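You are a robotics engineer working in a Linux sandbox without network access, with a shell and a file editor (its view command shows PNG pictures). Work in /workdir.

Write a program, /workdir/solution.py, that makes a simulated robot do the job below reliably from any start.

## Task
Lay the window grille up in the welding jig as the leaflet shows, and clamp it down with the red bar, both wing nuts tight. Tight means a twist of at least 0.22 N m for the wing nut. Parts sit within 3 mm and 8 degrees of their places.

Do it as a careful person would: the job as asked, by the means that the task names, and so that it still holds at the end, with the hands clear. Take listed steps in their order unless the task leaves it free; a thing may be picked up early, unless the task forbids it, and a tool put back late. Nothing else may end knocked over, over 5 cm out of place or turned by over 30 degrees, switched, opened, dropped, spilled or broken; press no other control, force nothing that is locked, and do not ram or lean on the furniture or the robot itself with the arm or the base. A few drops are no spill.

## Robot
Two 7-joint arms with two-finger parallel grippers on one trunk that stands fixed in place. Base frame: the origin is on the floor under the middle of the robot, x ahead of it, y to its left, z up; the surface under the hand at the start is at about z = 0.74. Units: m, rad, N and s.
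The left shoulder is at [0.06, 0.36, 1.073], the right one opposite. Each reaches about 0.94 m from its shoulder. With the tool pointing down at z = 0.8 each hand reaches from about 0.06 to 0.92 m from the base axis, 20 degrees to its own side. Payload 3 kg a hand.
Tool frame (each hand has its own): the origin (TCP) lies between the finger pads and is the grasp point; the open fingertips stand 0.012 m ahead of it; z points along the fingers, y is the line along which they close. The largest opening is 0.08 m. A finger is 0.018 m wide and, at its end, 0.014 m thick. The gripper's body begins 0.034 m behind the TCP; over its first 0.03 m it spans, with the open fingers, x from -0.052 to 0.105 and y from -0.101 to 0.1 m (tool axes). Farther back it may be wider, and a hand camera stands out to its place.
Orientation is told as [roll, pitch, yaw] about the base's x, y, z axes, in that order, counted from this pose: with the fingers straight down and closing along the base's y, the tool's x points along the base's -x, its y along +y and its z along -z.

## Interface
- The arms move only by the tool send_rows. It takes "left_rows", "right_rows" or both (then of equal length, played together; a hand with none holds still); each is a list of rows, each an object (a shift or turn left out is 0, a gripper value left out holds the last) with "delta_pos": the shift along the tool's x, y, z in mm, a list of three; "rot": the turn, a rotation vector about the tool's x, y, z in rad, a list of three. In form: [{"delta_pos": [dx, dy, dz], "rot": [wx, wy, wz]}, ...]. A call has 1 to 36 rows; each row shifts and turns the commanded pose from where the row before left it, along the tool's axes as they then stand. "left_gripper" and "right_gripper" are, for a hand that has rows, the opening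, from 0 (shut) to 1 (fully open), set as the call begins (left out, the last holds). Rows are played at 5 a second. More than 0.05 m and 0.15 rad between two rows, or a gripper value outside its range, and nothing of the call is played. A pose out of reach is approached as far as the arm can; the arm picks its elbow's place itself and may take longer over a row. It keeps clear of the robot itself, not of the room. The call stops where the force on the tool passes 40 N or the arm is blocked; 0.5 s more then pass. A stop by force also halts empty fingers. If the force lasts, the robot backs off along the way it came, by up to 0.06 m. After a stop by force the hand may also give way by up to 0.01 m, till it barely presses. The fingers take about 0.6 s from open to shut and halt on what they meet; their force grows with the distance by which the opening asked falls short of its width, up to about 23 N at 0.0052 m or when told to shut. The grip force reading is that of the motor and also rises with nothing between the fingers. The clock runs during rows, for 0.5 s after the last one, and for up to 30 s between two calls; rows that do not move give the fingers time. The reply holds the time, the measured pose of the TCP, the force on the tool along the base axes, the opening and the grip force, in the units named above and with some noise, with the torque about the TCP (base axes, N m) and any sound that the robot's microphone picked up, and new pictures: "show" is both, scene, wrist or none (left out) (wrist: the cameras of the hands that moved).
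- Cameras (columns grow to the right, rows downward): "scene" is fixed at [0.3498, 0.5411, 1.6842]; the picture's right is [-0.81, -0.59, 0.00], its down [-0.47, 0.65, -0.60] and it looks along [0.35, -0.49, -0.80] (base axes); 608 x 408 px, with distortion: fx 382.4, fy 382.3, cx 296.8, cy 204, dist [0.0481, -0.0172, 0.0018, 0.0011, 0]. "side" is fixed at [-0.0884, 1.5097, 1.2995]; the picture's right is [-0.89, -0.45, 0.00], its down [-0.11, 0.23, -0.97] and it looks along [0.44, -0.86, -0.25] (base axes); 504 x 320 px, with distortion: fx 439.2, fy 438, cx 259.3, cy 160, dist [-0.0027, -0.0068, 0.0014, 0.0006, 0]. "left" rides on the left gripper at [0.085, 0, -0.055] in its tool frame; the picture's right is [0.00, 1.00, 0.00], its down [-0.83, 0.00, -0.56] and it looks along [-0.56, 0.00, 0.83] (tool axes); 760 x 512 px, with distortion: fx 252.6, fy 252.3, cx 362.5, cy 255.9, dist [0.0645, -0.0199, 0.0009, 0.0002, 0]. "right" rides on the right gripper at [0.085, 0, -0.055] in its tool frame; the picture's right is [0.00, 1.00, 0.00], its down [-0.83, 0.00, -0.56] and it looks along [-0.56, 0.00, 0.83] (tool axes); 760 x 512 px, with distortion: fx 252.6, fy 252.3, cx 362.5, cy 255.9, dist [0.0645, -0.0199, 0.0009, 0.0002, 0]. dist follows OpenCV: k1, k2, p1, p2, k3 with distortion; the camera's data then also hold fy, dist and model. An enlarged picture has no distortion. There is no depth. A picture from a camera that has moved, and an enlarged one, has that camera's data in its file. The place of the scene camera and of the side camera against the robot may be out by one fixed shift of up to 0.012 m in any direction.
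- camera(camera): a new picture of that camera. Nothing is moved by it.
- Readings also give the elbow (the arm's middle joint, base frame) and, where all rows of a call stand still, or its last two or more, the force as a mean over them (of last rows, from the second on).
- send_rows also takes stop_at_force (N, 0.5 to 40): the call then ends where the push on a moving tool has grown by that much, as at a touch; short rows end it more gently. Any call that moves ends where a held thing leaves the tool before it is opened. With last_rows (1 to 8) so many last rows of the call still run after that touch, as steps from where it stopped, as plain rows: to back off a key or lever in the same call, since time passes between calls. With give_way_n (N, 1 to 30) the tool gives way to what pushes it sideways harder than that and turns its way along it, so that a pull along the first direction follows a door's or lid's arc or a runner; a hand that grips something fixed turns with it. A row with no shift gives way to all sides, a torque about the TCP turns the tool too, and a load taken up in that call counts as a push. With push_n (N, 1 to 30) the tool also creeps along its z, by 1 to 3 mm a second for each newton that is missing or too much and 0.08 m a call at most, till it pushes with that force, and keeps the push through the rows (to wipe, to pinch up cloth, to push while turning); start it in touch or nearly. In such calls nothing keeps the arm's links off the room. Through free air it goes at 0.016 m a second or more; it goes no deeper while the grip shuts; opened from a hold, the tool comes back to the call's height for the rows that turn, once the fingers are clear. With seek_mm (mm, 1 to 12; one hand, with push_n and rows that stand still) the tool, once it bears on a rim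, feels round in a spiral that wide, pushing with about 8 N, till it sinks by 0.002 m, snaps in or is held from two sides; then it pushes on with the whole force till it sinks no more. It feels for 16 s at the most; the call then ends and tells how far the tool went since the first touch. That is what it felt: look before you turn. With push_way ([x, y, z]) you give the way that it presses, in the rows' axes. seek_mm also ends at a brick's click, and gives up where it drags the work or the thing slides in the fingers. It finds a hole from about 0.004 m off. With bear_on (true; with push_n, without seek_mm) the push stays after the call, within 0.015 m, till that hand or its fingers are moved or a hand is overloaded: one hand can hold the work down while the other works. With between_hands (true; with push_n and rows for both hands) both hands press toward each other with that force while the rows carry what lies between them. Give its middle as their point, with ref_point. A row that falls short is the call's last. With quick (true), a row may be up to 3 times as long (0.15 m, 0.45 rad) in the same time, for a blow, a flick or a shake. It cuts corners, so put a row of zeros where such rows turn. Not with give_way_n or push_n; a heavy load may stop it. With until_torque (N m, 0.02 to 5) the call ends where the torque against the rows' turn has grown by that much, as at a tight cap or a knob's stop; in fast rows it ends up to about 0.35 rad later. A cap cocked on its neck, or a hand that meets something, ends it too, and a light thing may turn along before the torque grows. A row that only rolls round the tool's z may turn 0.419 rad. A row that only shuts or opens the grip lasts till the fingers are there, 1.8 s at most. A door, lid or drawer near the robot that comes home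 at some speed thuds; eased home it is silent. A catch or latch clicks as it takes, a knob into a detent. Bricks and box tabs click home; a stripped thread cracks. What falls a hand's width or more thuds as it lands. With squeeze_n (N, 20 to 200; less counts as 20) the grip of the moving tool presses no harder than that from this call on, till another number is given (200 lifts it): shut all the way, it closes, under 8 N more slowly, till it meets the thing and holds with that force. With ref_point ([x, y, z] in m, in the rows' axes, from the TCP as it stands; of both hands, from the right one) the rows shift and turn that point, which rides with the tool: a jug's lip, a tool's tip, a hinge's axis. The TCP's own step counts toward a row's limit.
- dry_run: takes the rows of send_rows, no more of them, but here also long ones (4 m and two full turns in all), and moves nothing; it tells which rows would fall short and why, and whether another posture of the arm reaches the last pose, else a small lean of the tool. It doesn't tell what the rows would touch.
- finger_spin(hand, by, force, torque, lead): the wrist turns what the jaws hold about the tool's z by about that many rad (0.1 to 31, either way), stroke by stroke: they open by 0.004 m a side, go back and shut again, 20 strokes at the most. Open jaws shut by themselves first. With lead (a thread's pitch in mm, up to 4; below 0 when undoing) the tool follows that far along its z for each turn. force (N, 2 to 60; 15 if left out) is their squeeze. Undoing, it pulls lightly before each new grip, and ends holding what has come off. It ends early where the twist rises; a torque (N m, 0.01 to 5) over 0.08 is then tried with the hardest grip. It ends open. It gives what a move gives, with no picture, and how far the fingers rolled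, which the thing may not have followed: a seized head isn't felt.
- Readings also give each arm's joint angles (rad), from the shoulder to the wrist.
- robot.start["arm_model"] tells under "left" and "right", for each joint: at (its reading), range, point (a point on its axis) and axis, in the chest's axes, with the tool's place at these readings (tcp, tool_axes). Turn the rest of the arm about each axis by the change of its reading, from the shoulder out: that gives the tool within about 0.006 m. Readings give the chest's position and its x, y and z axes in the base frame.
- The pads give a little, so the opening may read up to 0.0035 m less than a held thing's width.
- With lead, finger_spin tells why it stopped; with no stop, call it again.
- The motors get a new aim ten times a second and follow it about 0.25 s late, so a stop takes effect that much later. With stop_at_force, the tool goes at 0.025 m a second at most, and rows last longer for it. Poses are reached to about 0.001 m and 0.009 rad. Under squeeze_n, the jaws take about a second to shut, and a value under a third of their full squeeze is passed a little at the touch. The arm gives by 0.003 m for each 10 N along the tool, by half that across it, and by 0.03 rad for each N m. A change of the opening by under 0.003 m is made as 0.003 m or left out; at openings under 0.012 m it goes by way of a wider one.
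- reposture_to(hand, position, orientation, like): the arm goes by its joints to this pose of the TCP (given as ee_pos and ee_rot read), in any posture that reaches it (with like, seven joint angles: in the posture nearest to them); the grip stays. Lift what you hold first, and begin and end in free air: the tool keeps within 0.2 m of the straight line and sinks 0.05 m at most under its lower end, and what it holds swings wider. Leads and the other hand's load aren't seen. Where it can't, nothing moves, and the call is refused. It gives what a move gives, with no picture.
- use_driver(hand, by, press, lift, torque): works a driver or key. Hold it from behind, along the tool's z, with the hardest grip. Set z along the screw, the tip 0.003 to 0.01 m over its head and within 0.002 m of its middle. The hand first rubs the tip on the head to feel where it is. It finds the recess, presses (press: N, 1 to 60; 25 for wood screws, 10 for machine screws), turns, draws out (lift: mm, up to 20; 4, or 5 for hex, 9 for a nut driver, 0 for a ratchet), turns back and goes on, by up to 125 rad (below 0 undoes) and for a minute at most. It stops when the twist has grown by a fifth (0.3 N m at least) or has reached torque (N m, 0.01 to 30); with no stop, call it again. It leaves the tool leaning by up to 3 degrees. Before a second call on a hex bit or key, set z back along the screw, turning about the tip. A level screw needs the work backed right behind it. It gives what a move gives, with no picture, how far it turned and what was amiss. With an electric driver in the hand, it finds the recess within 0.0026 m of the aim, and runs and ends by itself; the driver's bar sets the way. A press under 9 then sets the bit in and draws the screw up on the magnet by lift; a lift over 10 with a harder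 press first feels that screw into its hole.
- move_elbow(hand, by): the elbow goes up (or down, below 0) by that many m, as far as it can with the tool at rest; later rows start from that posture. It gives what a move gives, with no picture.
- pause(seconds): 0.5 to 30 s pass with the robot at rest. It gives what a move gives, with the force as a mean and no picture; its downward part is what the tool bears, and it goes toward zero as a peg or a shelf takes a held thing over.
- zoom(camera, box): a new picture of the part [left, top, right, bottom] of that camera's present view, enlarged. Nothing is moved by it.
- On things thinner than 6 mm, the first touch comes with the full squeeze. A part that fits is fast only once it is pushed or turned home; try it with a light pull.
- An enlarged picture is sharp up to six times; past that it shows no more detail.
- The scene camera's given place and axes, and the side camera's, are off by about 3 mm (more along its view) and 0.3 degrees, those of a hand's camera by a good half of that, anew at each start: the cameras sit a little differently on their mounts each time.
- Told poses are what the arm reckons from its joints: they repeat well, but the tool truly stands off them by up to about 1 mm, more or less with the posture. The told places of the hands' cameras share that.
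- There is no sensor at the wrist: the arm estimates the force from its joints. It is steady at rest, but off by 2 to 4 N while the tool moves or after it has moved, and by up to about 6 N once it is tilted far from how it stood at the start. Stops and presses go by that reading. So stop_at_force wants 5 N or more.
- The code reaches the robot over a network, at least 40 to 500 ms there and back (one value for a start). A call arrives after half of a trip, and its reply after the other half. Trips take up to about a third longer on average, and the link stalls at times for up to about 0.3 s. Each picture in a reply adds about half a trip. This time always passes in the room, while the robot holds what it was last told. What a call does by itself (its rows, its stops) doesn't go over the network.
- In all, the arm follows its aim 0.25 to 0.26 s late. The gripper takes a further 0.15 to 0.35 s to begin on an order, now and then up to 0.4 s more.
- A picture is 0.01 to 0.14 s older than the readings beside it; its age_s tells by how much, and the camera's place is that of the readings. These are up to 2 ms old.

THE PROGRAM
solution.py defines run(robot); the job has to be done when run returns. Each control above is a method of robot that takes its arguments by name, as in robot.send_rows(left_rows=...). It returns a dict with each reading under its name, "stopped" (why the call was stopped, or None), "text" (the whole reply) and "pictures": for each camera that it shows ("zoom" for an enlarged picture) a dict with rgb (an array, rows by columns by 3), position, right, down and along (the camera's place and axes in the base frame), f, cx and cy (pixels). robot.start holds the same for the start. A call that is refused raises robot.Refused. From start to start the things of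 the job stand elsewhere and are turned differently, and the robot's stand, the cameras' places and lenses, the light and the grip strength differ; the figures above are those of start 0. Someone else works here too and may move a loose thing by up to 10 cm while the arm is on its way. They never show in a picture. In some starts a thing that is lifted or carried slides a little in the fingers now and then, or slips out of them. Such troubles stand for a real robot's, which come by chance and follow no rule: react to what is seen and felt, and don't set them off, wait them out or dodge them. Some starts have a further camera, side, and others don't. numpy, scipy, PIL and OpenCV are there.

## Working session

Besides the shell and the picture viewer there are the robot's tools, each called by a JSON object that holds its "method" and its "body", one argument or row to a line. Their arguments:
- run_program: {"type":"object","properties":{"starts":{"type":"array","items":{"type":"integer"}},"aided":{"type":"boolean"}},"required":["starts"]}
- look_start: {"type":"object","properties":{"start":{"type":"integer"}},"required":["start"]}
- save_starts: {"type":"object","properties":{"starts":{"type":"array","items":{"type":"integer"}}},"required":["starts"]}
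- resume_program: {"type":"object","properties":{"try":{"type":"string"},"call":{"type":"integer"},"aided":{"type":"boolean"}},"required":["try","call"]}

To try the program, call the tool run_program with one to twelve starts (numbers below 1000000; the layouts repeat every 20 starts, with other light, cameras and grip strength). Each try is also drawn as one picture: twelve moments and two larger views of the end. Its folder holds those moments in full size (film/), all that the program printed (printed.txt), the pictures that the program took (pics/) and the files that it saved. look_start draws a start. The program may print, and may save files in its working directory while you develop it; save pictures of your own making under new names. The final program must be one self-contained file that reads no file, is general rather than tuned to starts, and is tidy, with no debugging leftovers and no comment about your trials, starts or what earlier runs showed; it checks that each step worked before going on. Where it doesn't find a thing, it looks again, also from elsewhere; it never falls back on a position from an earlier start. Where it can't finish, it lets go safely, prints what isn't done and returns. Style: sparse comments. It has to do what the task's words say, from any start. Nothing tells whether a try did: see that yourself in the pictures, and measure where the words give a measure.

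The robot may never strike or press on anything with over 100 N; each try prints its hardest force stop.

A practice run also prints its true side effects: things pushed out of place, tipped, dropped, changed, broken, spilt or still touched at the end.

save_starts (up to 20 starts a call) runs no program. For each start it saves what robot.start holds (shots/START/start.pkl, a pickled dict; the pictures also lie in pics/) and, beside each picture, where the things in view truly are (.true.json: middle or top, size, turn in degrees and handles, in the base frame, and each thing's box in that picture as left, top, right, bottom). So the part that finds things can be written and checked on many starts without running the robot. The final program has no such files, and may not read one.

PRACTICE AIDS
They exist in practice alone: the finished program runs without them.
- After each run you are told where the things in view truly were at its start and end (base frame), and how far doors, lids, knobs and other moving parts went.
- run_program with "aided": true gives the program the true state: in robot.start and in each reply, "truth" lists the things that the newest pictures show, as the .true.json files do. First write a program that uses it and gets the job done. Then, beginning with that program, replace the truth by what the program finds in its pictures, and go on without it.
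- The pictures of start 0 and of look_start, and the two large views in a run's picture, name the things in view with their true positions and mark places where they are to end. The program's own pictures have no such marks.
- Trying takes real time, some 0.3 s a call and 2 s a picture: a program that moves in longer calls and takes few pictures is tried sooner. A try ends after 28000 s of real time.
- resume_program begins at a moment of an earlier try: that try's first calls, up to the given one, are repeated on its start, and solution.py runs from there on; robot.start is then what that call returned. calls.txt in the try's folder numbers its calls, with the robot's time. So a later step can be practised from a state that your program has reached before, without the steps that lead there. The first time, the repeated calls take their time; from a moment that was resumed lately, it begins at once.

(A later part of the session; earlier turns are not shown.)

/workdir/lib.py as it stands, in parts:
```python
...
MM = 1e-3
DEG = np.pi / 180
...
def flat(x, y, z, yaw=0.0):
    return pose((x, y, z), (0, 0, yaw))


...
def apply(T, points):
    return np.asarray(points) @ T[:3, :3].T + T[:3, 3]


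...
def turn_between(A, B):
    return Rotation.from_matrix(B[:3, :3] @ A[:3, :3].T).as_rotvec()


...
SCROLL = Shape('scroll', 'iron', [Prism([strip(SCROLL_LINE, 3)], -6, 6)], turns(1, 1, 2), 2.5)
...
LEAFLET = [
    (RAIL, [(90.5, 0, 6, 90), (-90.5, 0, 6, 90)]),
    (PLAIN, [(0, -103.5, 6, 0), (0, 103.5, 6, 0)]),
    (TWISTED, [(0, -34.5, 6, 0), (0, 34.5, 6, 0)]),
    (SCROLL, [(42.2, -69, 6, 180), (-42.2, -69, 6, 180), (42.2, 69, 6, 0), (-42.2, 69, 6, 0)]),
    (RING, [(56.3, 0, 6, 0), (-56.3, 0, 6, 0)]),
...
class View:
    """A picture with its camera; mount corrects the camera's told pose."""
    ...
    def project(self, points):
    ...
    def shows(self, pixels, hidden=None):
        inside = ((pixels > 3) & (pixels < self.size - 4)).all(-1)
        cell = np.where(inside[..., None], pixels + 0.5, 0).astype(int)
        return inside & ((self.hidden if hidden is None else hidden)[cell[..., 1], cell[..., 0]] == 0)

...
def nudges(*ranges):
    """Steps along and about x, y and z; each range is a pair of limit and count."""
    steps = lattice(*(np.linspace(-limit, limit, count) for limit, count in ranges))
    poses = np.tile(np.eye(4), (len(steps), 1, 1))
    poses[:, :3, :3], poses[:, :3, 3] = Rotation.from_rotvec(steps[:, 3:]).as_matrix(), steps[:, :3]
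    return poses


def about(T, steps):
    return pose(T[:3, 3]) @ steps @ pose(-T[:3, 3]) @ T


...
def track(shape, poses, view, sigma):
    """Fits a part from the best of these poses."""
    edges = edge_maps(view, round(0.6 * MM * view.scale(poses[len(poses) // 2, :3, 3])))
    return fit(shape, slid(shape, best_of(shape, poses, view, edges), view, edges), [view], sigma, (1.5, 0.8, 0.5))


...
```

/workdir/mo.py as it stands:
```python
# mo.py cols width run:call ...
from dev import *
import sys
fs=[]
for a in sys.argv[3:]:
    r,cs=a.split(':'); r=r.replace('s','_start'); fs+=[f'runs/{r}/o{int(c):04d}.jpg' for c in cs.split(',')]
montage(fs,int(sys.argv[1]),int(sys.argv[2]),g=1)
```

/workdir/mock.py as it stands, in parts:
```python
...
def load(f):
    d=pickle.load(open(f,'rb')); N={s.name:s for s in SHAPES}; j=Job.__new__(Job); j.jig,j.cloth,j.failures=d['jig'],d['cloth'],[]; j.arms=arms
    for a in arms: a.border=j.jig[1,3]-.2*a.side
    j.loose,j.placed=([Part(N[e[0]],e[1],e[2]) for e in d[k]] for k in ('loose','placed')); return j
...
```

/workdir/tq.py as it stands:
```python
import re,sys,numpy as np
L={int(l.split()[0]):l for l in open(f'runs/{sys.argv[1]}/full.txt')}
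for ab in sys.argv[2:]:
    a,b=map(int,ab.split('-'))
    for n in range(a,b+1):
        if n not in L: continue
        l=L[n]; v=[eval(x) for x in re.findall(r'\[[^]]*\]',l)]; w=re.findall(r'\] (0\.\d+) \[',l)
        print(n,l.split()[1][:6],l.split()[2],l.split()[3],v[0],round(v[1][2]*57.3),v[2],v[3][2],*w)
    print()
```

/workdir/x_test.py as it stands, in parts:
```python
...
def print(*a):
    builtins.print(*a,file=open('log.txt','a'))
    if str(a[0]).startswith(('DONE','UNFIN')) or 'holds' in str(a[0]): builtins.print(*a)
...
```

View /workdir/v/a.png

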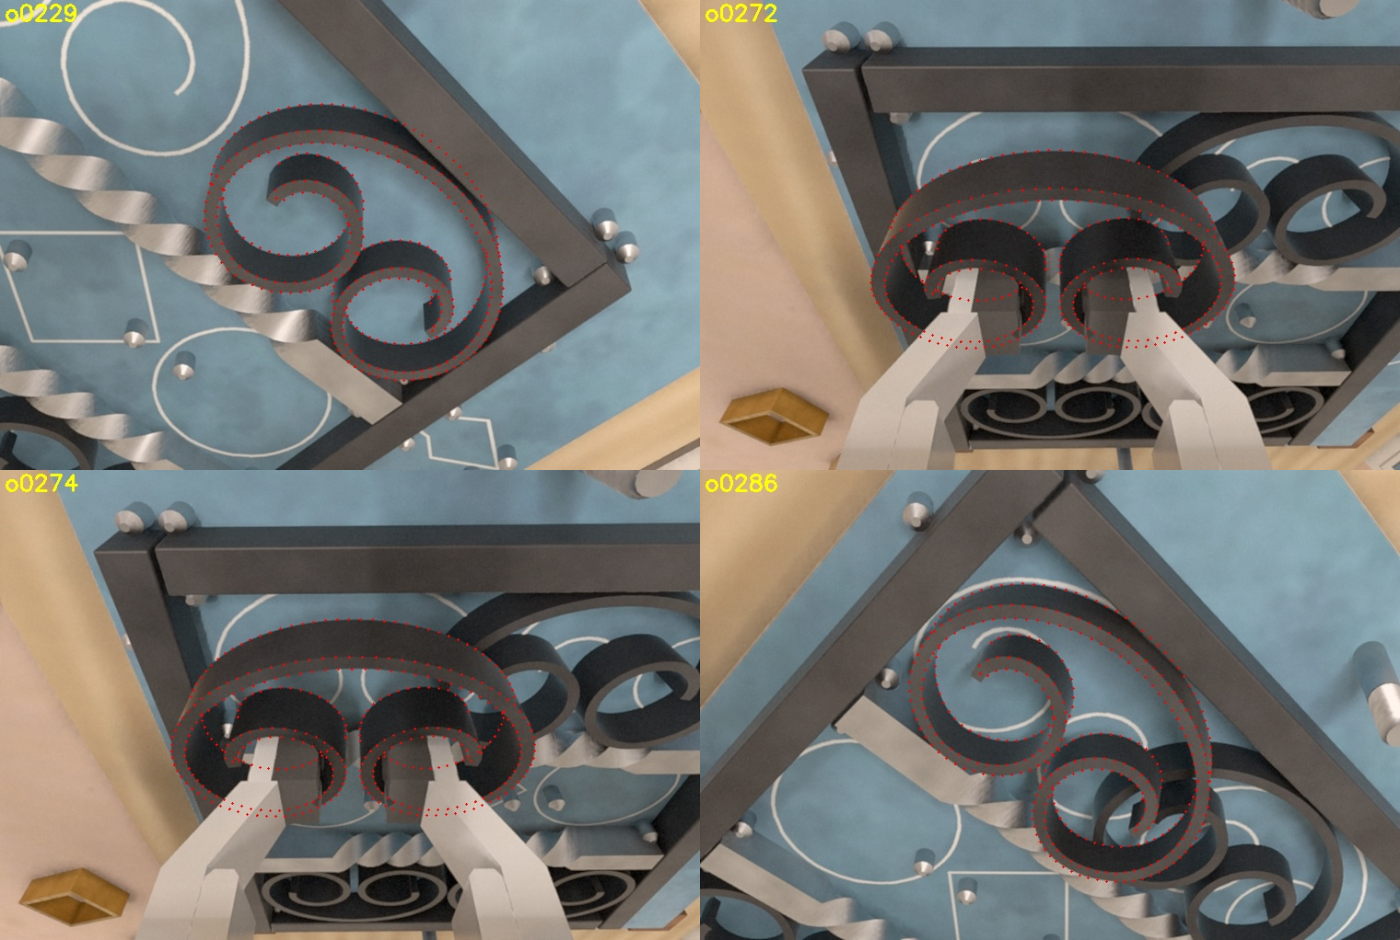

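```bash
cd /workdir && python tq.py 044_start149 226-272 | cut -c1-100; awk '/== 15 clamp/{f=1} f' runs/044_start150/log.txt | grep "inspect\|lower\|!" | cut -c1-150 | head; python mo.py 2 700 044s149:259 044s150:294,314,386
```

```text
226 send_r l 620.4 [0.7989, 0.0465, 0.7822] -2 [-1.1, -1.0, 0.5] -0.08 0.0552
227 send_r l 623.1 [0.7992, 0.0466, 0.8221] -2 [-1.6, 1.2, 0.7] -0.13 0.0552
228 send_r l 626.8 [0.7718, 0.071, 0.9297] -45 [-1.4, -0.4, -0.2] -0.15 0.08
230 send_r l 634.1 [0.477, 0.4139, 0.9555] 0 [-1.6, -0.6, 0.3] -0.02 0.08
231 send_r r 641.5 [0.9166, -0.4728, 0.8023] 177 [1.5, -0.9, -2.1] -0.12 0.0208
233 send_r r 644.9 [0.9154, -0.4681, 0.7846] 177 [0.1, -1.4, -2.0] -0.04 0.0208
234 send_r r 647.2 [0.9156, -0.465, 0.7679] 177 [0.3, -1.5, -2.1] 0.11 0.0208
235 send_r r 649.3 [0.9161, -0.4657, 0.7714] 177 [-0.9, -1.7, 3.7] -0.08 0.0105
236 send_r r 651.2 [0.9158, -0.4679, 0.7817] 177 [1.1, -0.6, -2.2] -0.26 0.0105
237 send_r r 653.6 [0.8553, -0.3943, 0.8053] 162 [1.1, -1.1, -1.0] -0.22 0.0
238 send_r r 660.2 [0.8445, -0.3947, 0.9498] -2 [0.2, 0.4, -0.4] -0.3 0.0798
240 send_r r 668.9 [0.8756, -0.4057, 0.8059] -2 [-0.2, -1.4, -2.0] -0.07 0.021
242 send_r r 671.8 [0.8757, -0.406, 0.7865] -2 [0.2, -0.5, -0.8] 0.09 0.021
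243 send_r r 674.1 [0.8771, -0.4062, 0.7699] -2 [0.3, -1.2, -0.3] -0.05 0.021
244 send_r r 676.4 [0.8777, -0.4061, 0.7733] -3 [1.4, -1.4, 4.5] -0.12 0.0101
245 send_r r 678.0 [0.8759, -0.4064, 0.783] -3 [-0.2, -1.3, -1.3] -0.18 0.0
246 send_r r 681.1 [0.8553, -0.4189, 0.9489] 31 [1.7, -0.5, 0.0] -0.19 0.08
248 send_r r 691.5 [0.8402, -0.4065, 0.7998] 83 [1.0, -0.4, -0.1] -0.02 0.0084
250 send_r r 694.3 [0.8405, -0.4059, 0.782] 83 [0.8, -1.1, -0.2] -0.15 0.0084
251 send_r r 696.5 [0.8406, -0.4063, 0.7643] 83 [0.3, -1.0, -0.1] 0.0 0.0084
252 send_r r 698.7 [0.8406, -0.4062, 0.7644] 83 [0.4, -1.1, -0.1] -0.01 0.0038
253 send_r r 700.6 [0.8404, -0.4062, 0.7788] 83 [1.3, -0.1, -0.6] -0.27 0.0036
254 send_r r 707.1 [0.5222, 0.015, 0.7719] 40 [-0.5, -0.7, -0.8] 0.0 0.0036
255 send_r r 709.4 [0.5228, 0.0158, 0.757] 40 [1.3, -0.6, 0.0] 0.06 0.0036
256 send_r r 711.7 [0.5228, 0.0158, 0.757] 40 [1.4, -0.7, 1.0] 0.05 0.0137
257 send_r r 714.4 [0.5228, 0.0155, 0.7976] 40 [0.9, -1.4, 0.0] -0.13 0.0137
258 send_r r 717.6 [0.5894, 0.0312, 0.9202] 37 [-0.6, -1.4, 1.2] -0.04 0.08
260 send_r r 724.4 [0.5894, 0.0314, 0.9603] 37 [0.1, -0.7, 1.1] 0.06 0.08
261 repost r 726.6 [0.5892, 0.0319, 0.9605] 37 [0.8, -1.8, 1.2] -0.2 0.08
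262 send_r r 730.9 [0.4806, -0.4671, 0.9544] 0 [1.2, -0.8, 0.6] -0.15 0.08
263 send_r l 735.0 [0.5442, -0.0106, 0.7874] -50 [-2.1, 1.4, -1.0] -0.07 0.0193
265 send_r l 737.7 [0.5435, -0.0112, 0.77] -50 [0.0, 0.8, 0.7] -0.18 0.0193
266 send_r l 739.5 [0.5436, -0.0109, 0.7642] -50 [0.3, 0.6, 0.7] -0.12 0.0193
267 send_r l 741.1 [0.5461, -0.0103, 0.7702] -50 [-0.4, 1.1, -0.2] -0.2 0.0193
268 send_r l 743.4 [0.5459, -0.01, 0.7538] -50 [-0.8, 1.6, 1.4] -0.17 0.0193
269 send_r l 745.7 [0.546, -0.0101, 0.754] -50 [-0.9, 1.6, 1.6] -0.12 0.0155
270 send_r l 747.6 [0.5451, -0.0108, 0.7679] -50 [-1.1, 1.2, -0.9] -0.18 0.0155
271 send_r l 751.5 [0.7152, 0.0349, 0.7944] -90 [-2.0, -1.1, -0.8] -0.15 0.0155

  #382 lower True [ 0.5 -0.3  0.5][-0.  -0.1 -0.1] F[ 0.7  0.9 -2.9] w21.8 partz 16.5
  #386 inspect 1.0 0.88 [0.5 0.2 0. ][-0.   0.  -0.2] 
    #399 ! ['stopped in row 8 (right hand): touch']
  #399 lower True [-0.1  0.8  0.8][ 0.   0.  -0.3] F[-0.3  1.4  0.1] w38.9 partz 33.3
    #438 ! ['stopped in row 6 (left hand): touch']
  #438 lower True [-0.2  0.   1.9][ 0.1 -0.2  0.1] F[0.4 0.  1. ] w38.9 partz 34.4
    #455 ! ['stopped in row 17 (left hand): the torque grew by the amount asked']
    #471 ! ['stopped in row 11 (right hand): the torque grew by the amount asked']
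    #489 ! ['stopped in row 3 (right hand): the torque grew by the amount asked']
    #509 ! ['stopped in row 4 (left hand): the torque grew by the amount asked']
```

View /workdir/v/a.png

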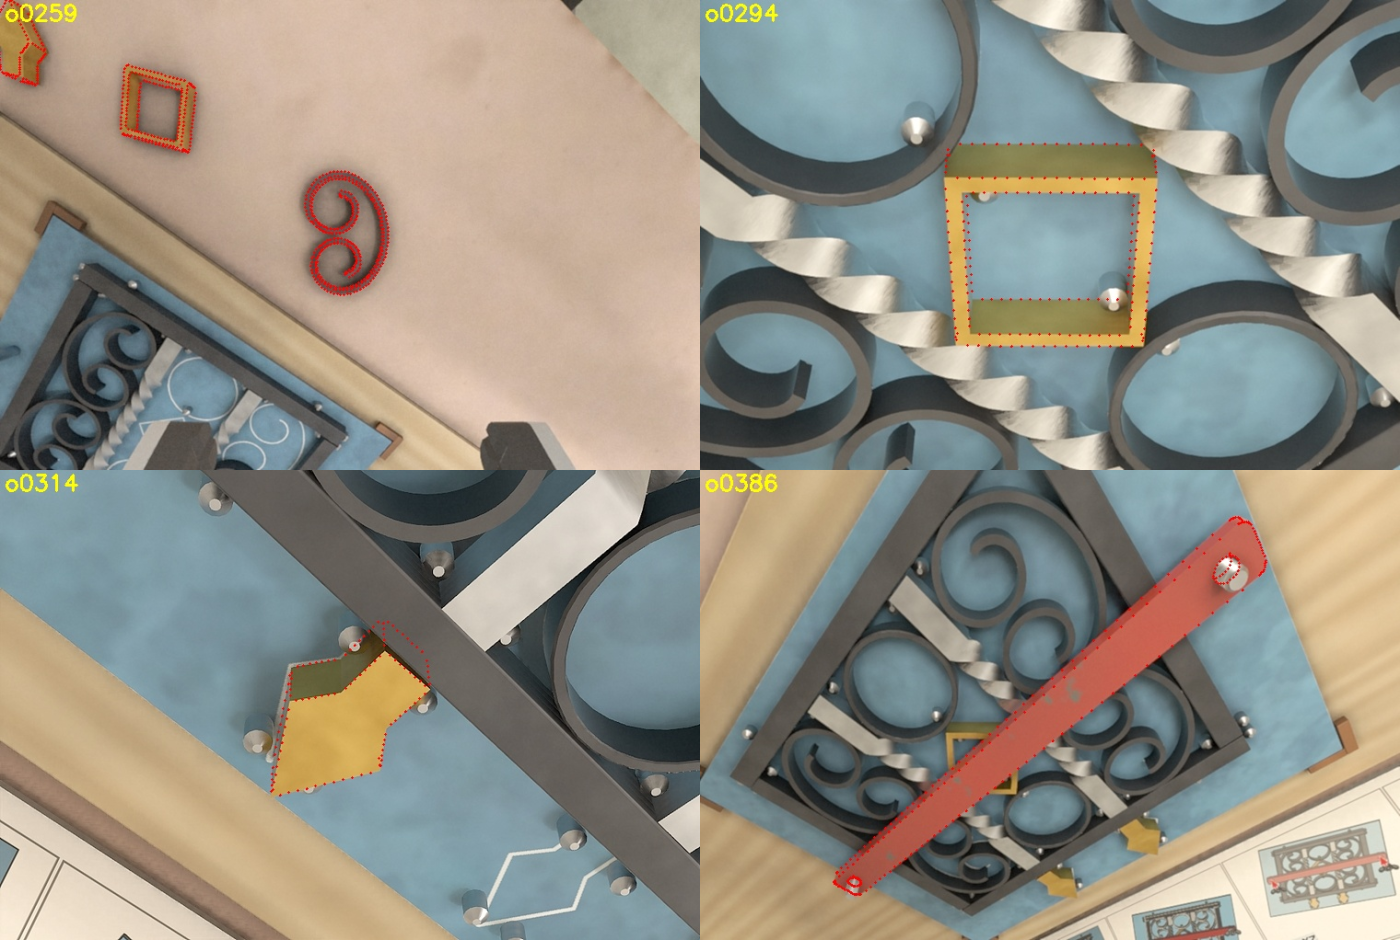

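```bash
cd /workdir; export OMP_NUM_THREADS=1 OPENBLAS_NUM_THREADS=1; cat > t20.py <<'EOF'
import sys,glob,pickle
from lib import *
np.set_printoptions(precision=1,suppress=True,linewidth=200)
run=sys.argv[1]; lo,hi=int(sys.argv[2]),int(sys.argv[3])
jig=pickle.load(open(sorted(glob.glob(f'runs/{run}/state*.pkl'))[-1],'rb'))['jig']
P=[jig@flat(x*MM,y*MM,z*MM,a*DEG) for x,y,z,a in dict(LEAFLET)[SCROLL]]
for f in sorted(glob.glob(f'runs/{run}/o*.pkl')):
    n=int(f[-8:-4])
    if not lo<=n<=hi: continue
    p=pickle.load(open(f,'rb')); v=View(p); v.hidden=p['hidden']; out=[]
    for i in map(int,sys.argv[4]):
        T=P[i]
        if v.shows(v.project(apply(T,SCROLL.sparse))).mean()<.7: continue
        r=track(SCROLL,about(T,nudges((8*MM,17),(2*MM,5),(0,1),(0,1),(0,1),(8*DEG,9))),v,(1,1,.05,.02,.02,2))
        if r.score>.6: out.append(f'{i}: {r.score:.2f}{(r.pose-T)[:2,3]*1e3}{turn_between(T,r.pose)[2]/DEG:.1f}')
    if out: print(n,*out)
EOF
python t20.py 044_start150 180 520 0; echo; awk '/== 14 spear/{f=1} /== 15/{f=0} f' runs/044_start143/log.txt | grep "==\|pick\|inspect\|lower\|review\|trying" | cut -c1-150 | tail -8; awk '/== 7 scroll/{f=1} /== 10/{f=0} f' runs/044_start143/log.txt | grep "==\|pick\|inspect\|lower\|review\|trying\|look_for\|again " | cut -c1-130
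```

```text
180 0: 0.93[-0.1 -0. ]-0.3
190 0: 0.86[-0.  0.]-0.1
192 0: 0.86[-0.   0.1]-0.0
198 0: 0.88[-0.  0.]0.1
218 0: 0.92[0.6 0.8]-0.2
242 0: 0.92[-0.1  0. ]-0.1
244 0: 0.91[-0.1  0. ]-0.1
288 0: 0.89[-0.5 -1.2]-5.2
348 0: 0.89[ 0.1 -0.1]-5.6
386 0: 0.61[-0.4 -1.1]-5.1
395 0: 0.84[-0.3 -1.1]-5.9
397 0: 0.84[-0.5 -1.1]-6.0
460 0: 0.68[-0.8 -1.3]-5.5
474 0: 0.71[-0.8 -1.3]-5.6
485 0: 0.71[-0.6 -0.9]-5.5

  #575 lower True [ 0.1 -0.1  0. ][-0.2 -0.2 -0. ] F[-1.6  1.7  0.1] w20.1 partz 12.2
  #579 inspect 0.5 0.95 [ 0.5 -0.1  0. ][ 0.  -0.   0.1] 
  #585 review 14
#585 == 14 scroll cpu733 mem496
  #590 pick l c0.8 at[706.9 200.  754.5] t0 g0/0/16 o19 tcp8 p0 roll0 sl39 to [749.4  44.6]
  #604 lower True [-0.8  0.1  0.1][0.  0.1 0.1] F[0.1 2.5 1.6] w15.5 partz 6.1
  #608 inspect 1.3 0.97 [-0.8  0.8 -0. ][ 0.   0.  -0.2] 
  #611 review 15
#141 == 7 scroll cpu41 mem421
  #141 pick r c0.9 at[ 709.6 -234.9  754.1] t0 g0/0/16 o19 tcp8 p-0 roll0 sl135 to [665.3 -93.6]
  #143 again 0.98 [ 0.2  0.8 -0. ][-0.  0.  0.] 
  #155 lower True [-1.2  0.4  0.4][ 0.6 -0.1 -0.1] F[3.  3.8 3.3] w15.5 partz 6.3
  #161 inspect inf 0.95 [ 0.1 -0.5  5.8][-12.7   0.    1. ] 
the scroll does not sit in its place; trying again
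  #161 pick l c0.9 at[665.4 -94.1 766.4] t13 g0/0/16 o19 tcp6 p-0 roll0 sl49 to [665.3 -93.6]
  #164 again 0.91 [-0.1 -0.8  0.1][0.3 0.  0.1] 
the fingers met something beside the scroll; trying again
  #176 look_for 0.90[667.6 -95.3 766.1]t12 
  #176 pick l c1.7 at[667.6 -95.3 766.1] t12 g0/0/16 o19 tcp6 p0 roll0 sl49 to [665.3 -93.6]
  #179 again 0.92 [-0.7 -0.2  0.4][-0.2 -0.8  0.1] 
the fingers met something beside the scroll; trying again
  #191 look_for 0.85[668.2 -95.  760.5]t0 
  #191 pick l c3.3 at[668.2 -95.  760.5] t0 g0/0/16 o19 tcp7 p0 roll0 sl236 to [489.8  -4.9]
  #194 again 0.97 [-0.8 -1.   5.8][-12.6   0.2   0.3] 
the scroll needs another grip; trying again
  #194 pick r c2.3 at[667.4 -96.  766.3] t13 g0/90/52 o64 tcp12 p-0 roll13 sl239 to [489.8  -4.9]
  #197 again 0.97 [ 0.8  0.9 -0.8][-0.1 -0.5 -0.2] 
the grip on the scroll failed; trying again
  #204 look_for 0.90[669.  -91.6 760.2]t0 
  #204 pick l c3.2 at[669.  -91.6 760.2] t0 g0/0/16 o19 tcp7 p-0 roll0 sl236 to [489.8  -4.9]
  #207 again 0.94 [-1.4 -1.6  0.1][0.  0.  0.4] 
  #221 look_for  MISSING
  #224 look_for  MISSING
  #228 look_for  MISSING
  #232 look_for  MISSING
  #234 look_for  MISSING
  #238 pick r c1.3 at[ 824.7 -234.5  754. ] t0 g0/90/52 o64 tcp12 p0 roll0 sl140 to [665.3 -93.6]
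  #240 again 0.96 [-0.2  0.3 -0.4][-0. -0. -0.] 
  #252 lower True [-0.2 -0.2  0. ][ 0.  -0.5 -0.1] F[-2.4  1.8  0.2] w49.9 partz 11.3
  #256 inspect 1.4 0.96 [ 1.3 -0.3 -0. ][-0.   0.  -0.1] 
#256 == 8 scroll cpu161 mem476
  #256 pick r c2.3 at[ 896.4 -398.6  751.6] t12 g0/90/52 o64 tcp11 p30 roll0 sl125 to [489.8  -4.9]
  #258 again 0.96 [-1.5 -0.6  0.3][0.4 0.2 0.1] 
the scroll slipped out of the fingers; trying again
  #267 look_for  MISSING
  #270 look_for  MISSING
  #275 look_for  MISSING
  #279 look_for  MISSING
  #281 look_for  MISSING
  #283 look_for  MISSING
  #287 look_for  MISSING
  #289 look_for  MISSING
  #293 look_for  MISSING
  #295 look_for  MISSING
  #298 look_for  MISSING
  #302 look_for  MISSING
  #304 look_for  MISSING
  #308 look_for  MISSING
  #312 look_for  MISSING
  #315 look_for  MISSING
  #319 pick r c1.7 at[ 835.9 -343.8  754.4] t0 g0/90/52 o64 tcp13 p5 roll0 sl15 to [749.4  44.6]
  #321 again 0.95 [-0.4  0.3 -0.7][-0. -0. -0.] 
  #333 lower True [ 0.1 -0.3  0.2][-0.1 -0.1 -0.1] F[-1.2  0.4 -0.2] w49.9 partz 12.6
  #337 inspect 0.4 0.96 [ 0.2 -0.2 -0. ][-0.   0.   0.2] 
#337 == 9 scroll cpu369 mem479
  #337 pick r c1.9 at[ 839.9 -348.   748.3] t7 g0/0/16 o21 tcp16 p20 roll0 sl36 to [665.   44.4]
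  #339 again 0.04 [4.6 1.4 2. ][ 0.4 -2.2 -2.2] 
the scroll is not where it was; trying again
  #343 look_for  MISSING
  #346 look_for  MISSING
  #349 look_for  MISSING
  #353 look_for  MISSING
  #357 look_for  MISSING
  #359 look_for  MISSING
  #363 look_for  MISSING
  #365 look_for  MISSING
  #371 look_for  MISSING
  #373 look_for  MISSING
  #376 look_for  MISSING
  #380 look_for  MISSING
  #382 look_for  MISSING
  #386 look_for  MISSING
  #390 look_for  MISSING
  #393 look_for  MISSING
  #397 look_for 0.63[739.2  50.1 769.8]t31 
  #397 pick l c2.5 at[739.2  50.1 769.8] t31 g0/90/52 o64 tcp11 p21 roll15 sl156 to [489.8  -4.9]
  #400 again 0.31 [ 4.1 -5.1  2.2][-0.8  1.4  2.6] 
the scroll is not where it was; trying again
  #402 look_for  MISSING
  #404 look_for  MISSING
  #409 look_for  MISSING
  #413 look_for  MISSING
  #415 look_for  MISSING
  #417 look_for  MISSING
  #421 look_for  MISSING
  #423 look_for  MISSING
  #427 look_for  MISSING
  #429 look_for  MISSING
  #432 look_for  MISSING
  #434 look_for  MISSING
  #436 look_for  MISSING
  #440 look_for  MISSING
  #444 look_for 0.89[749.4  40.  759.2]t2 
  #444 pick l c3.4 at[749.4  40.  759.2] t2 g0/0/16 o21 tcp16 p-30 roll0 sl234 to [489.8  -4.9]
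  #446 again 0.92 [0.3 4.  1.5][ 1.6  0.6 -0.4] 
the scroll slipped out of the fingers; trying again
  #455 look_for 0.94[728.9  45.3 764.9]t11 
  #455 pick l c1.8 at[728.9  45.3 764.9] t11 g0/0/16 o21 tcp16 p20 roll0 sl77 to [665.   44.4]
  #457 again 0.97 [ 0.  -0.   1.6][-0.3  0.7 -0. ] 
  #467 lower True [-0.1  0.4  0.1][-0.1  0.2 -0. ] F[0.1 1.  1. ] w10.2 partz 6.1
  #471 inspect 0.5 0.97 [-0.4 -0.  -0. ][-0.   0.   0.2] 
```

```bash
cd /workdir; export OMP_NUM_THREADS=1; python - <<'EOF'
from lib import *
for a in (0,4,6,8,10,12,15):
    q=apply(flat(0,0,0,a*DEG),SCROLL.corners)/MM; print(a,q.min(0)[:2].round(1),q.max(0)[:2].round(1),np.ptp(q,axis=0)[:2].round(1))
EOF
awk '/#204 pick/{f=1} /#397 pick/{f=0} f' runs/044_start143/log.txt | grep "observe\|!\|grip " | sed 's/ ri.*//; s/cl[0-9]* //' | cut -c1-90 | tr '\n' ';'; python tq.py 044_start143 208-220 | cut -c1-100;  python mo.py 3 500 044s143:161,207,221,234,267,315,339,444,446
```

```text
0 [-41.7 -27.9] [41.7 28. ] [83.3 55.9]
4 [-41.3 -29.4] [42.  28.1] [83.3 57.4]
6 [-41.  -30.1] [42.1 28.1] [83.2 58.2]
8 [-40.8 -30.7] [42.2 28.2] [83. 59.]
10 [-40.5 -31.4] [42.3 28.4] [82.8 59.7]
12 [-40.2 -32.1] [42.4 28.5] [82.6 60.6]
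15 [-39.7 -33. ] [42.4 28.8] [82.1 61.8]
  #210 grip 15.5;  #218 observe sc93 sc88/t11;  #221 observe sc93 sc88/t11;  #224 observe sc93 sc88/t11;  #226 observe sc94 sc88/t12;  #230 observe sc94 sc88/t12;  #234 observe sc94 sc88/t12;  #236 observe sc94 sc88/t12;  #243 grip 49.9;    #250 ! ['stopped in row 5 (right hand): touch'];  #261 grip 51.2;    #263 ! ['stopped in row 8 (right hand): the held thing left the tool'];  #265 observe sc93;  #270 observe sc93;  #273 observe sc93;  #277 observe sc95;  #281 observe sc95;  #283 observe sc95;  #285 observe sc95;  #289 observe sc95;  #291 observe sc96;  #295 observe sc96;  #298 observe sc96;  #300 observe sc96;  #304 observe sc96;  #306 observe sc96;  #310 observe sc96;  #315 observe sc96;  #317 observe sc95;  #324 grip 50.2;  #341 observe cl78;  #346 observe cl92;  #349 observe cl92;  #351 observe cl92;  #355 observe cl92;  #359 observe cl92;  #361 observe cl92;  #365 observe cl92;  #367 observe cl92;  #373 observe cl92;  #376 observe cl92;  #378 observe cl92;  #382 observe cl98;  #384 observe cl98;  #388 observe cl75;  #393 observe cl75;  #395 observe cl75;208 send_r l 500.5 [0.6667, -0.0826, 0.7848] -90 [-0.9, 1.4, -1.8] 0.02 0.0189
209 send_r l 502.6 [0.6669, -0.0836, 0.7676] -90 [-1.8, -0.1, -1.4] 0.05 0.0192
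210 send_r l 504.7 [0.6667, -0.0835, 0.7676] -90 [-3.0, 0.2, -1.6] 0.04 0.0155
211 send_r l 506.4 [0.6669, -0.0829, 0.782] -90 [-1.3, 1.7, -4.1] 0.0 0.0155
212 send_r l 510.1 [0.4882, 0.0058, 0.7672] -80 [0.9, 2.4, -4.3] 0.01 0.0155
213 send_r l 512.1 [0.4878, 0.0055, 0.7522] -80 [0.7, 1.7, -1.6] 0.01 0.0155
214 send_r l 514.2 [0.4878, 0.0055, 0.752] -80 [0.9, 1.6, -0.9] 0.02 0.0232
215 send_r l 516.7 [0.4879, 0.0059, 0.7914] -80 [0.1, 1.9, -4.8] -0.02 0.0232
216 send_r l 520.6 [0.4805, 0.4188, 0.9528] 0 [1.2, -1.8, -2.6] -0.13 0.0232
217 send_r r 524.8 [0.5362, 0.034, 0.9192] 40 [-0.8, 2.8, 1.1] 0.1 0.08
219 send_r r 532.5 [0.4784, -0.4653, 0.9569] 0 [0.6, 3.5, 0.0] 0.01 0.08
220 send_r l 536.0 [0.7334, 0.3052, 1.0987] -5 [-0.6, 1.5, -3.1] 0.07 0.026
```

View /workdir/v/a.png

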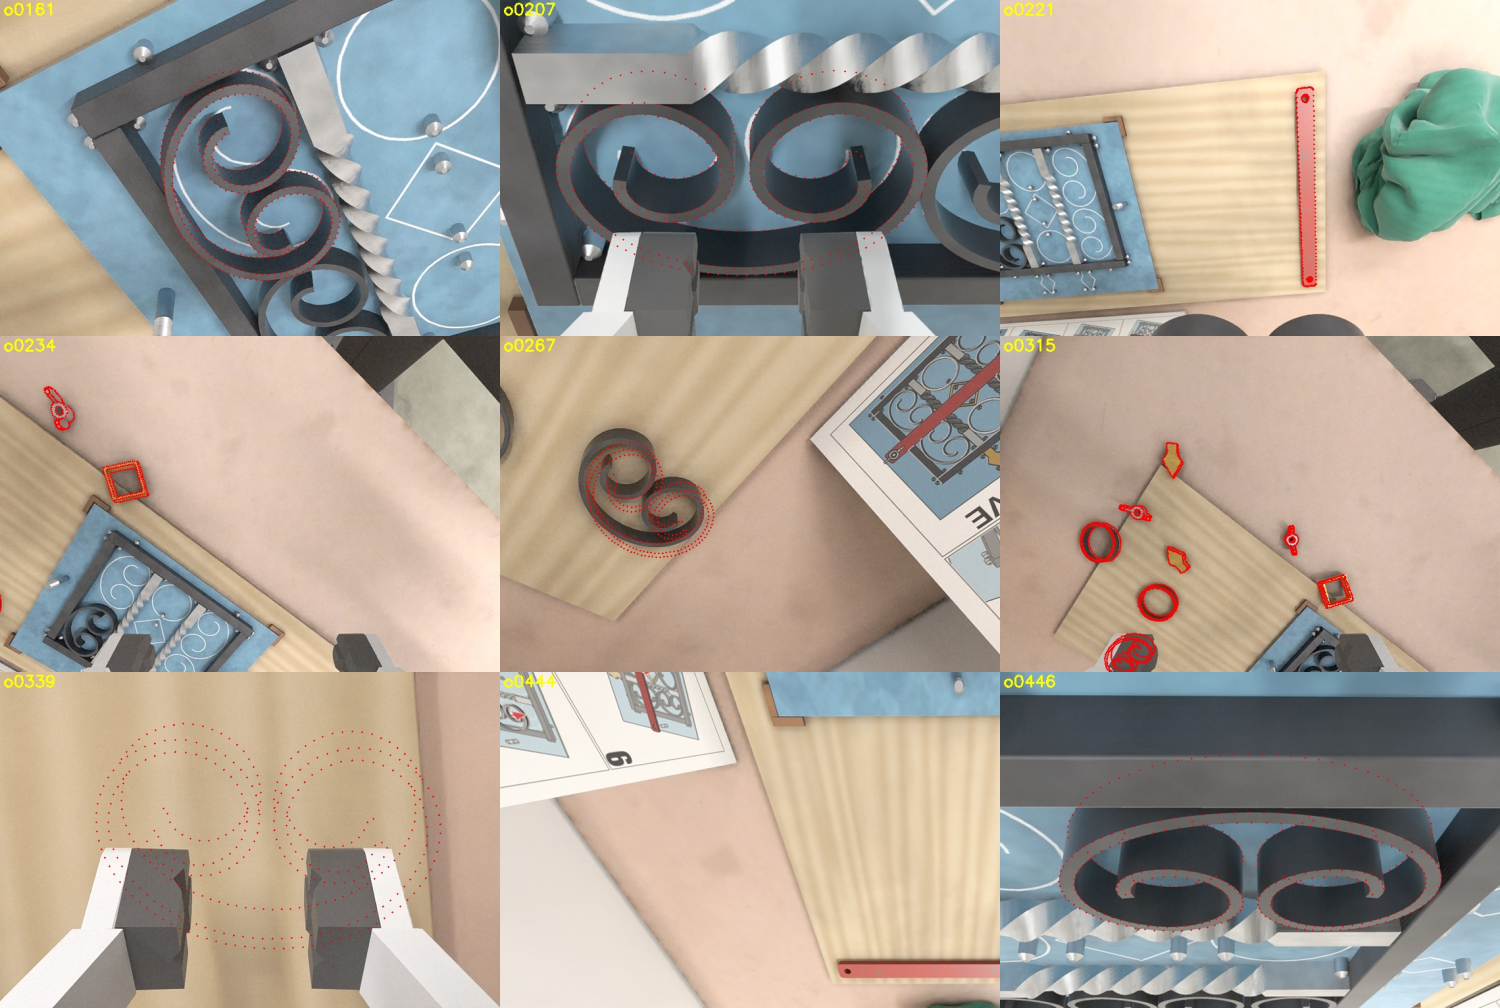

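```bash
cd /workdir
sed -n 95,300p src/40_plan.py; sed -n 420,452p src/25_detect.py; awk '/== 14 spear/{f=1} /#348 pick/{f=0} f' runs/044_start150/log.txt | cut -c1-120 | head -24; grep "observe" runs/044_start150/log.txt | sed 's/observe.* di[0-9]*//' | cut -c1-60 | head -16
```

```text
        q = apply(self.into @ T, HAND_SKIN)
        return (self.into_cloth[self.cells(q)] - np.maximum(q[:, 2] - 0.05, 0) / 2)[q[:, 2] < CLOTH_TOP].max(initial=0)

    def failures_near(self, T):
        """How often a grip like this one has failed."""
        return sum(norm((T - U)[:3, 3]) < 10 * MM and abs(T[:3, 1] @ U[:3, 1]) > 0.95 for U in self.failures)

    def rise(self, T, opening):
        """How much higher the tool must be for the hand to touch nothing."""
        return max(self.depth(apply(T, finger_skin(opening))) + MM, self.depth(apply(T, HAND_SKIN), True) + 5 * MM)


@dataclass
class Plan:
    cost: float
    arm: Arm
    part: Part
    grip: Grip
    hold: np.ndarray
    opening: float
    goal: np.ndarray
    askew: float = 0.0


Hold = collections.namedtuple('Hold', 'grip tool pitch bite firm')


@functools.cache
def pad_offset(pitch, bite):
    """The tool's pose, in a frame on the part's top with z down, when its pads reach this far below the top."""
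    T = pose(turn=(0, pitch * DEG, 0))
    pad = apply(T, PAD)
    lowest = pad[:, 2].max() + 0.5 * MM
    return moved(T, (-pad[pad[:, 2] > lowest - bite * MM, 0].mean(), 0, bite * MM - lowest))


def weakness(pitch, bite):
    return (pitch / 30) ** 2 + 2 * np.maximum(1 - bite / (10 + 4 * np.abs(pitch) / 40), 0) ** 1.5


def holds_for(part, bites=None):
    """The ways to take the part; each tool pose is in the part's frame."""
    holds, into, upright = [], inv(part.pose), tilt_of(part.pose) < 50 * DEG
    for grip in GRIPS[part.shape]:
        axis = part.pose[:3, :2] @ [np.cos(grip.angle * DEG), np.sin(grip.angle * DEG)]
        for square in (True, False):
            if not (upright and abs(axis[2]) < 0.35 if square else abs(axis[2]) < 0.7
                    and (abs(axis[2]) > 0.1 or not upright)):
                continue
            y, z = (axis, -part.pose[:3, 2]) if square else (unit(axis * [1, 1, 0]), -UP)
            for s in (1, -1):
                top = pose(apply(part.pose, np.array(grip.point) * MM) - z * grip.above * MM)
                top[:3, :3] = np.c_[np.cross(s * y, z), s * y, z]
                holds += [Hold(grip, into @ top @ pad_offset(pitch, bite), pitch, bite, grip.firm and square)
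                          for pitch in range(-50, 51, 5) for bite in bites or grip.bites]
    return holds


def strain(arm, T):
    """A cost for tool poses near the arm's limits, infinite beyond them."""
    slack, roll = arm.slack(T), np.abs(arm.roll(T)) / (150 * DEG)
    cost = np.maximum(1 - slack / (15 * MM), 0) + 0.3 * roll ** 4
    own_side = (arm.side * (apply_each(T, np.outer([0, -HAND_LENGTH], UP))[..., 1] - arm.border) > 0).all(-1)
    able = (slack > 2 * MM) & (roll < 1) & (T[..., 2, 2] < -0.4) & (arm.wrist_bend(T) > 6 * DEG)
    return np.where(able & own_side, cost, np.inf)


def try_hold(part, hold, room):
    """The hold made shallower as far as the surroundings demand: extra cost, tool in the part's frame, opening."""
    best, down = (np.inf, None, None), (hold.tool @ pose(turn=(0, -hold.pitch * DEG, 0)))[:3, 2]
    there = part.pose @ hold.tool
    doubt = 0.8 * room.failures_near(there) + max(room.dent(there) - SLIGHT_DENT, 0) / (5 * MM) if room else 0
    for play, cost in ((6, 0), (4, 0.05), (2.5, 0.3), (1.5, 0.8)):
        opening = (hold.grip.width + 2 * play) * MM
        rise = max(room.rise(there, opening), 0) if room else 0
        tool, bite = moved(hold.tool, -down * rise), hold.bite - rise / MM
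        cost += doubt + weakness(hold.pitch, bite) - weakness(hold.pitch, hold.bite)
        if bite > 4 and cost < best[0] and all(part.shape.distance(apply(tool, skin)).min() > clearance * MM for
                                               skin, clearance in ((finger_skin(opening), 0.4 * play), (HAND_SKIN, 4))):
            best = cost, tool, opening
            if rise == 0:
                break
    return best


def cheapest(bounds, finish, limit=np.inf):
    """The cheapest plan, trying index pairs in the order of the lower bounds of their costs."""
    best = None
    for k in np.argsort(bounds, axis=None)[:2500]:
        if bounds.flat[k] >= limit:
            break
        plan = finish(bounds.flat[k], *np.unravel_index(k, bounds.shape))
        if plan and plan.cost < limit:
            best, limit = plan, plan.cost
    return best


def release_opening(grip):
    return (grip.width + 4) * MM


def ways_to_lie(shape, place):
    """The poses in which the part may be let go at its place, each with a cost. Square bars may be rolled."""
    spins = [S for S in shape.symmetries if S[2, 2] > 0.99]
    if shape is NUT:
        spins = [moved(S, UP * THREAD_START) for S in turns(24)]
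    rolls = np.arange(-25, 26, 2.5) * DEG if shape in SQUARE_BARS else np.zeros(1)
    bulges = 6 * MM * (np.cos(rolls) + np.abs(np.sin(rolls)) - 1)
    goals = [place @ S @ pose((0, -np.sign(r) * b, b), (r, 0, 0)) for S in spins for r, b in zip(rolls, bulges)]
    return np.array(goals), np.tile(np.abs(rolls) / (10 * DEG) + (rolls / (15 * DEG)) ** 2, len(spins))


def blindness(shape, tool):
    """A cost for how poorly the camera sees the nearer end of a held bar, or the hole in it."""
    if shape not in BARS:
        return 0.0
    camera = tool @ CAMERA
    end = [np.sign(camera[0, 3]) * (STUD_SPAN * MM if shape is CLAMP else shape.high[0]), 0, shape.high[2]]
    ray = unit(end - camera[:3, 3])
    in_view = ray @ camera[:3, 1] > -0.64 and (end - camera[:3, 3]) @ camera[:3, 2] > 22 * MM
    return 4 * ray[0] ** 2 if in_view else np.inf


def plan_direct(arm, part, room, limit, place, ideal=False):
    """The best plan that takes the part straight to its place. An ideal plan ignores how it is picked up."""
    holds = [h for h in holds_for(part) if h.firm and (part.shape not in (CLAMP, NUT) or h.pitch == 0)]
    if not holds:
        return None
    tools = np.array([h.tool for h in holds])
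    goals, goal_costs = ways_to_lie(part.shape, place)
    puts = goals[None] @ tools[:, None]
    bounds = strain(arm, puts) + goal_costs
    bounds += [[h.grip.cost + weakness(h.pitch, h.bite) + blindness(part.shape, h.tool)] for h in holds]
    if not ideal:
        bounds += 0.5 * strain(arm, part.pose @ tools)[:, None]
    if part.shape is RING:
        bounds += 3 * (puts[..., :3, 1] @ room.into[0, :3]) ** 2
    if part.shape is NUT:
        bounds[(arm.roll(puts) < 50 * DEG) | (arm.slack(puts) < 15 * MM)] = np.inf
    tried = functools.cache(lambda i: try_hold(part, holds[i], None if ideal else room))

    def finish(bound, i, j):
        cost, tool, opening = tried(i)
        if tool is not None:
            fall = max(room.rise(goals[j] @ tool, release_opening(holds[i].grip)) / MM, 0)
            if fall < 11:
                return Plan(bound + cost + 0.1 * fall + 0.5 * max(fall - 7, 0), arm, part, holds[i].grip, tool, opening,
                            goals[j])

    return cheapest(bounds, finish, limit)


def put_down_poses(shape, tools, spot, jig):
    """For each hold, tool poses that set the part down at the spot, and the part's poses then."""
    turned = np.array([tool_at(spot, yaw * DEG, pitch * DEG)
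                       for yaw in range(0, 360, 20) for pitch in range(-65, 66, 5)])
    goals = turned[None] @ inv(tools)[:, None]
    lowest = (goals[..., 2, :3] @ shape.corners[ConvexHull(shape.corners).vertices].T).min(-1)
    goals[..., :3, 3] = spot + UP * (jig[2, 3] + ground(apply(inv(jig), spot)) - spot[2] - lowest)[..., None]
    return goals @ tools[:, None], goals


def awkwardness(shape, goals):
    """A cost for leaving the part tilted, most of all so far that it topples, or a bar across the table."""
    tilt = np.arccos(np.clip(goals[..., 2, 2] if shape is NUT else np.abs(goals[..., 2, 2]), -1, 1)) / DEG
    return tilt / 15 + 12 * ramp(tilt, 30, 55) + 8 * (shape in BARS) * (1 - np.abs(goals[..., 1, 0]))


def plan_fetch(arm, part, room, limit, spot, onward):
    """The best plan that lays the part at a free spot. onward lists the cost of taking it from there, by its yaw."""
    holds = holds_for(part, (5.5, 12) if part.shape is SCROLL else DEEP)
    if not holds:
        return None
    costs = strain(arm, part.pose @ np.array([h.tool for h in holds]))
    costs += [h.grip.cost + weakness(h.pitch, h.bite) for h in holds]
    tried, pitches = [], collections.Counter()
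    for i in np.argsort(costs)[:min((costs < limit).sum(), 900)]:
        cost, tool, opening = try_hold(part, holds[i], room) if pitches[holds[i].pitch] < 6 else (0, None, 0)
        if tool is not None:
            tried.append((costs[i] + cost, holds[i].grip, tool, opening))
            pitches[holds[i].pitch] += 1
    if not tried:
        return None
    puts, goals = put_down_poses(part.shape, np.array([t[2] for t in tried]), spot, inv(room.into))
    bounds = strain(arm, puts) + awkwardness(part.shape, goals) + [[t[0]] for t in tried]
    bounds += np.interp(np.arctan2(goals[..., 1, 0], goals[..., 0, 0]),
                        np.linspace(0, 2 * np.pi, len(onward), endpoint=False), onward, period=2 * np.pi)

    def finish(bound, i, j):
        _, grip, tool, opening = tried[i]
        fall = max(room.rise(puts[i, j], opening) / MM, 0)
        if fall < (20 if part.shape is NUT else 6):
            return Plan(bound + 0.1 * fall, arm, part, grip, tool, opening, goals[i, j])

    return cheapest(bounds, finish, limit)


def best_plan(planner, arms, parts, room_for, limit=np.inf):
    """The best plan for any arm and part. A square bar turns to fit the jaws, so they may take it askew."""
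    best = None
    for part in parts:
        room, square = room_for([part]), part.shape in SQUARE_BARS
        for askew, face, arm in itertools.product((0, 15, -15, 28, -28) if square else (0,),
                                                  (0, 90, -90) if square else (0,), arms):
            turned, extra = part.pose @ pose(turn=((askew + face) * DEG, 0, 0)), abs(askew) / 7
            if face == 0 or tilt_of(turned) < 50 * DEG:
def fallen_guesses(shape, view, jig, others):
    """Where a part may lie on or among the others: where its colour shows and they do not account for it."""
    spread = MM * view.scale_on(jig)
    alike = [(p.shape.prisms, p.pose) for p in others if (p.shape.colour == 'brass') == (shape.colour == 'brass')]
    fresh, colour = view.cover(alike + [(POSTS, jig)], round(1.5 * spread)) == 0, colour_maps(view, jig)[shape.colour]
    telling = np.where(fresh, colour, np.minimum(colour, 0.82 * ENOUGH_COLOUR[shape.colour]))
    angles = (18, 36) if shape.radius < 0.03 else (14,) if shape.radius < 0.06 else ()
    rests = [np.eye(4)] + [pose(turn=(*axis, 0)) for a in angles for axis in circle(a * DEG, n=6)] + toppled(shape)
    odd = cv2.morphologyEx(np.uint8((colour > 0.5) & fresh), cv2.MORPH_OPEN, np.ones((round(1.6 * spread),) * 2))
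    found = [pair for box, _ in patches(view, odd, jig, shape.radius, 20 * MM ** 2) for pair in
             match(shape, view, telling, edge_maps(view, 1.3 * spread), box, raised(jig, 7 * MM), rests)]
    guesses, known = [], [p.pose for p in others if p.shape is shape]
    for _, T in sorted(found, key=lambda pair: -pair[0]):
        if all(norm(view.project(T[:3, 3]) - view.project(U[:3, 3])) > 4 * spread or T[:3, 2] @ U[:3, 2] < 0.5
               for U in guesses + known):
            guesses.append(T)
    return guesses[:12]


def fit_fallen(shape, T, views, jig, others):
    """Fits a part at any height and lean, from two views."""
    ray, lean = unit(views[0].eye - T[:3, 3]), min(12 * DEG, 12 * MM / shape.radius)
    roll = (40 * DEG, 9) if shape in SQUARE_BARS else (12 * DEG, 5)
    steps = nudges((1.5 * MM, 3), (1.5 * MM, 3), (0, 1), roll, (lean, 5), (1.5 * MM / shape.radius, 3))
    poses = np.concatenate([moved(T, ray * up * MM) @ steps for up in range(-14, 15, 2)])
    edges = [edge_maps(view, 0.7 * MM * view.scale_on(jig)) for view in views]
    T = poses[sum(edge_scores(shape, poses, *pair) for pair in zip(views, edges)).argmax()]
    seen = fit(shape, slid(shape, T, views[0], edges[0]), views, (5, 5, 5, 8, 8, 10))
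    own = apply(seen.pose, shape.sparse)
    apart = all((d < 0).mean() < 0.1 and (d < 1.5 * MM).mean() < 0.5 for d in (p.distance(own) for p in others))
    return Part(shape, face_up(shape, seen.pose), seen.score * apart, views[0])


#314 == 14 spear tip cpu135 mem486
    #317 ! ['stopped in row 4 (left hand): touch']
  #321 observe cl88 wi75 wi67/t50
  #321 shove c5.8 above True [ -6.9 101.8   0. ] 
  #323 observe cl89 sp73/t51 wi75 wi67/t50
the spear tip cannot be gripped; trying again
  #325 observe cl89 sp69/t62 wi75 wi67/t50
the spear tip cannot be gripped; trying again
  #327 observe cl89 sp67/t90 wi75 wi67/t50
the spear tip cannot be gripped; trying again
  #329 observe cl89 sp70/t55 wi75 wi67/t50
the spear tip cannot be gripped; trying again
  #331 observe cl89 sp67/t56 wi75 wi67/t50
the spear tip cannot be gripped; trying again
  #333 observe cl89 wi75 wi67/t50
  #335 look_for  MISSING
  #337 observe cl88 sp68 wi75 wi67/t50
the spear tip cannot be gripped; trying again
  #339 observe cl88 wi75 wi67/t50
  #343 observe cl87 sp73/t85 wi75 wi67/t50
  #346 observe cl87 sp93 wi79 wi77/t50
  #348 observe cl87 sp96 wi79 wi63/t50
  #12 /t90 wi60/t50 wi63/t50
  #15  sp97 sp95 wi75 wi70/t50
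  #17  sp97 sp91 wi75 wi67/t50
  #42  sp97 sp91 wi75 wi67/t50
  #101  sp97 sp91/t85 wi75 wi67/t50
  #105  sp97 sp80/t90 wi75 wi67/t50
  #107  sp97 sp80/t90 wi75 wi67/t50
  #116  sp97 sp80/t52 wi75 wi67/t50
  #164  sp97 sp80/t52 wi75 wi67/t50
  #218  sp97 sp80/t52 wi75 wi67/t50
  #288 /t6 sp97 sp80/t52 wi75 wi67/t50
  #321 observe cl88 wi75 wi67/t50
  #323 observe cl89 sp73/t51 wi75 wi67/t50
  #325 observe cl89 sp69/t62 wi75 wi67/t50
  #327 observe cl89 sp67/t90 wi75 wi67/t50
  #329 observe cl89 sp70/t55 wi75 wi67/t50
```

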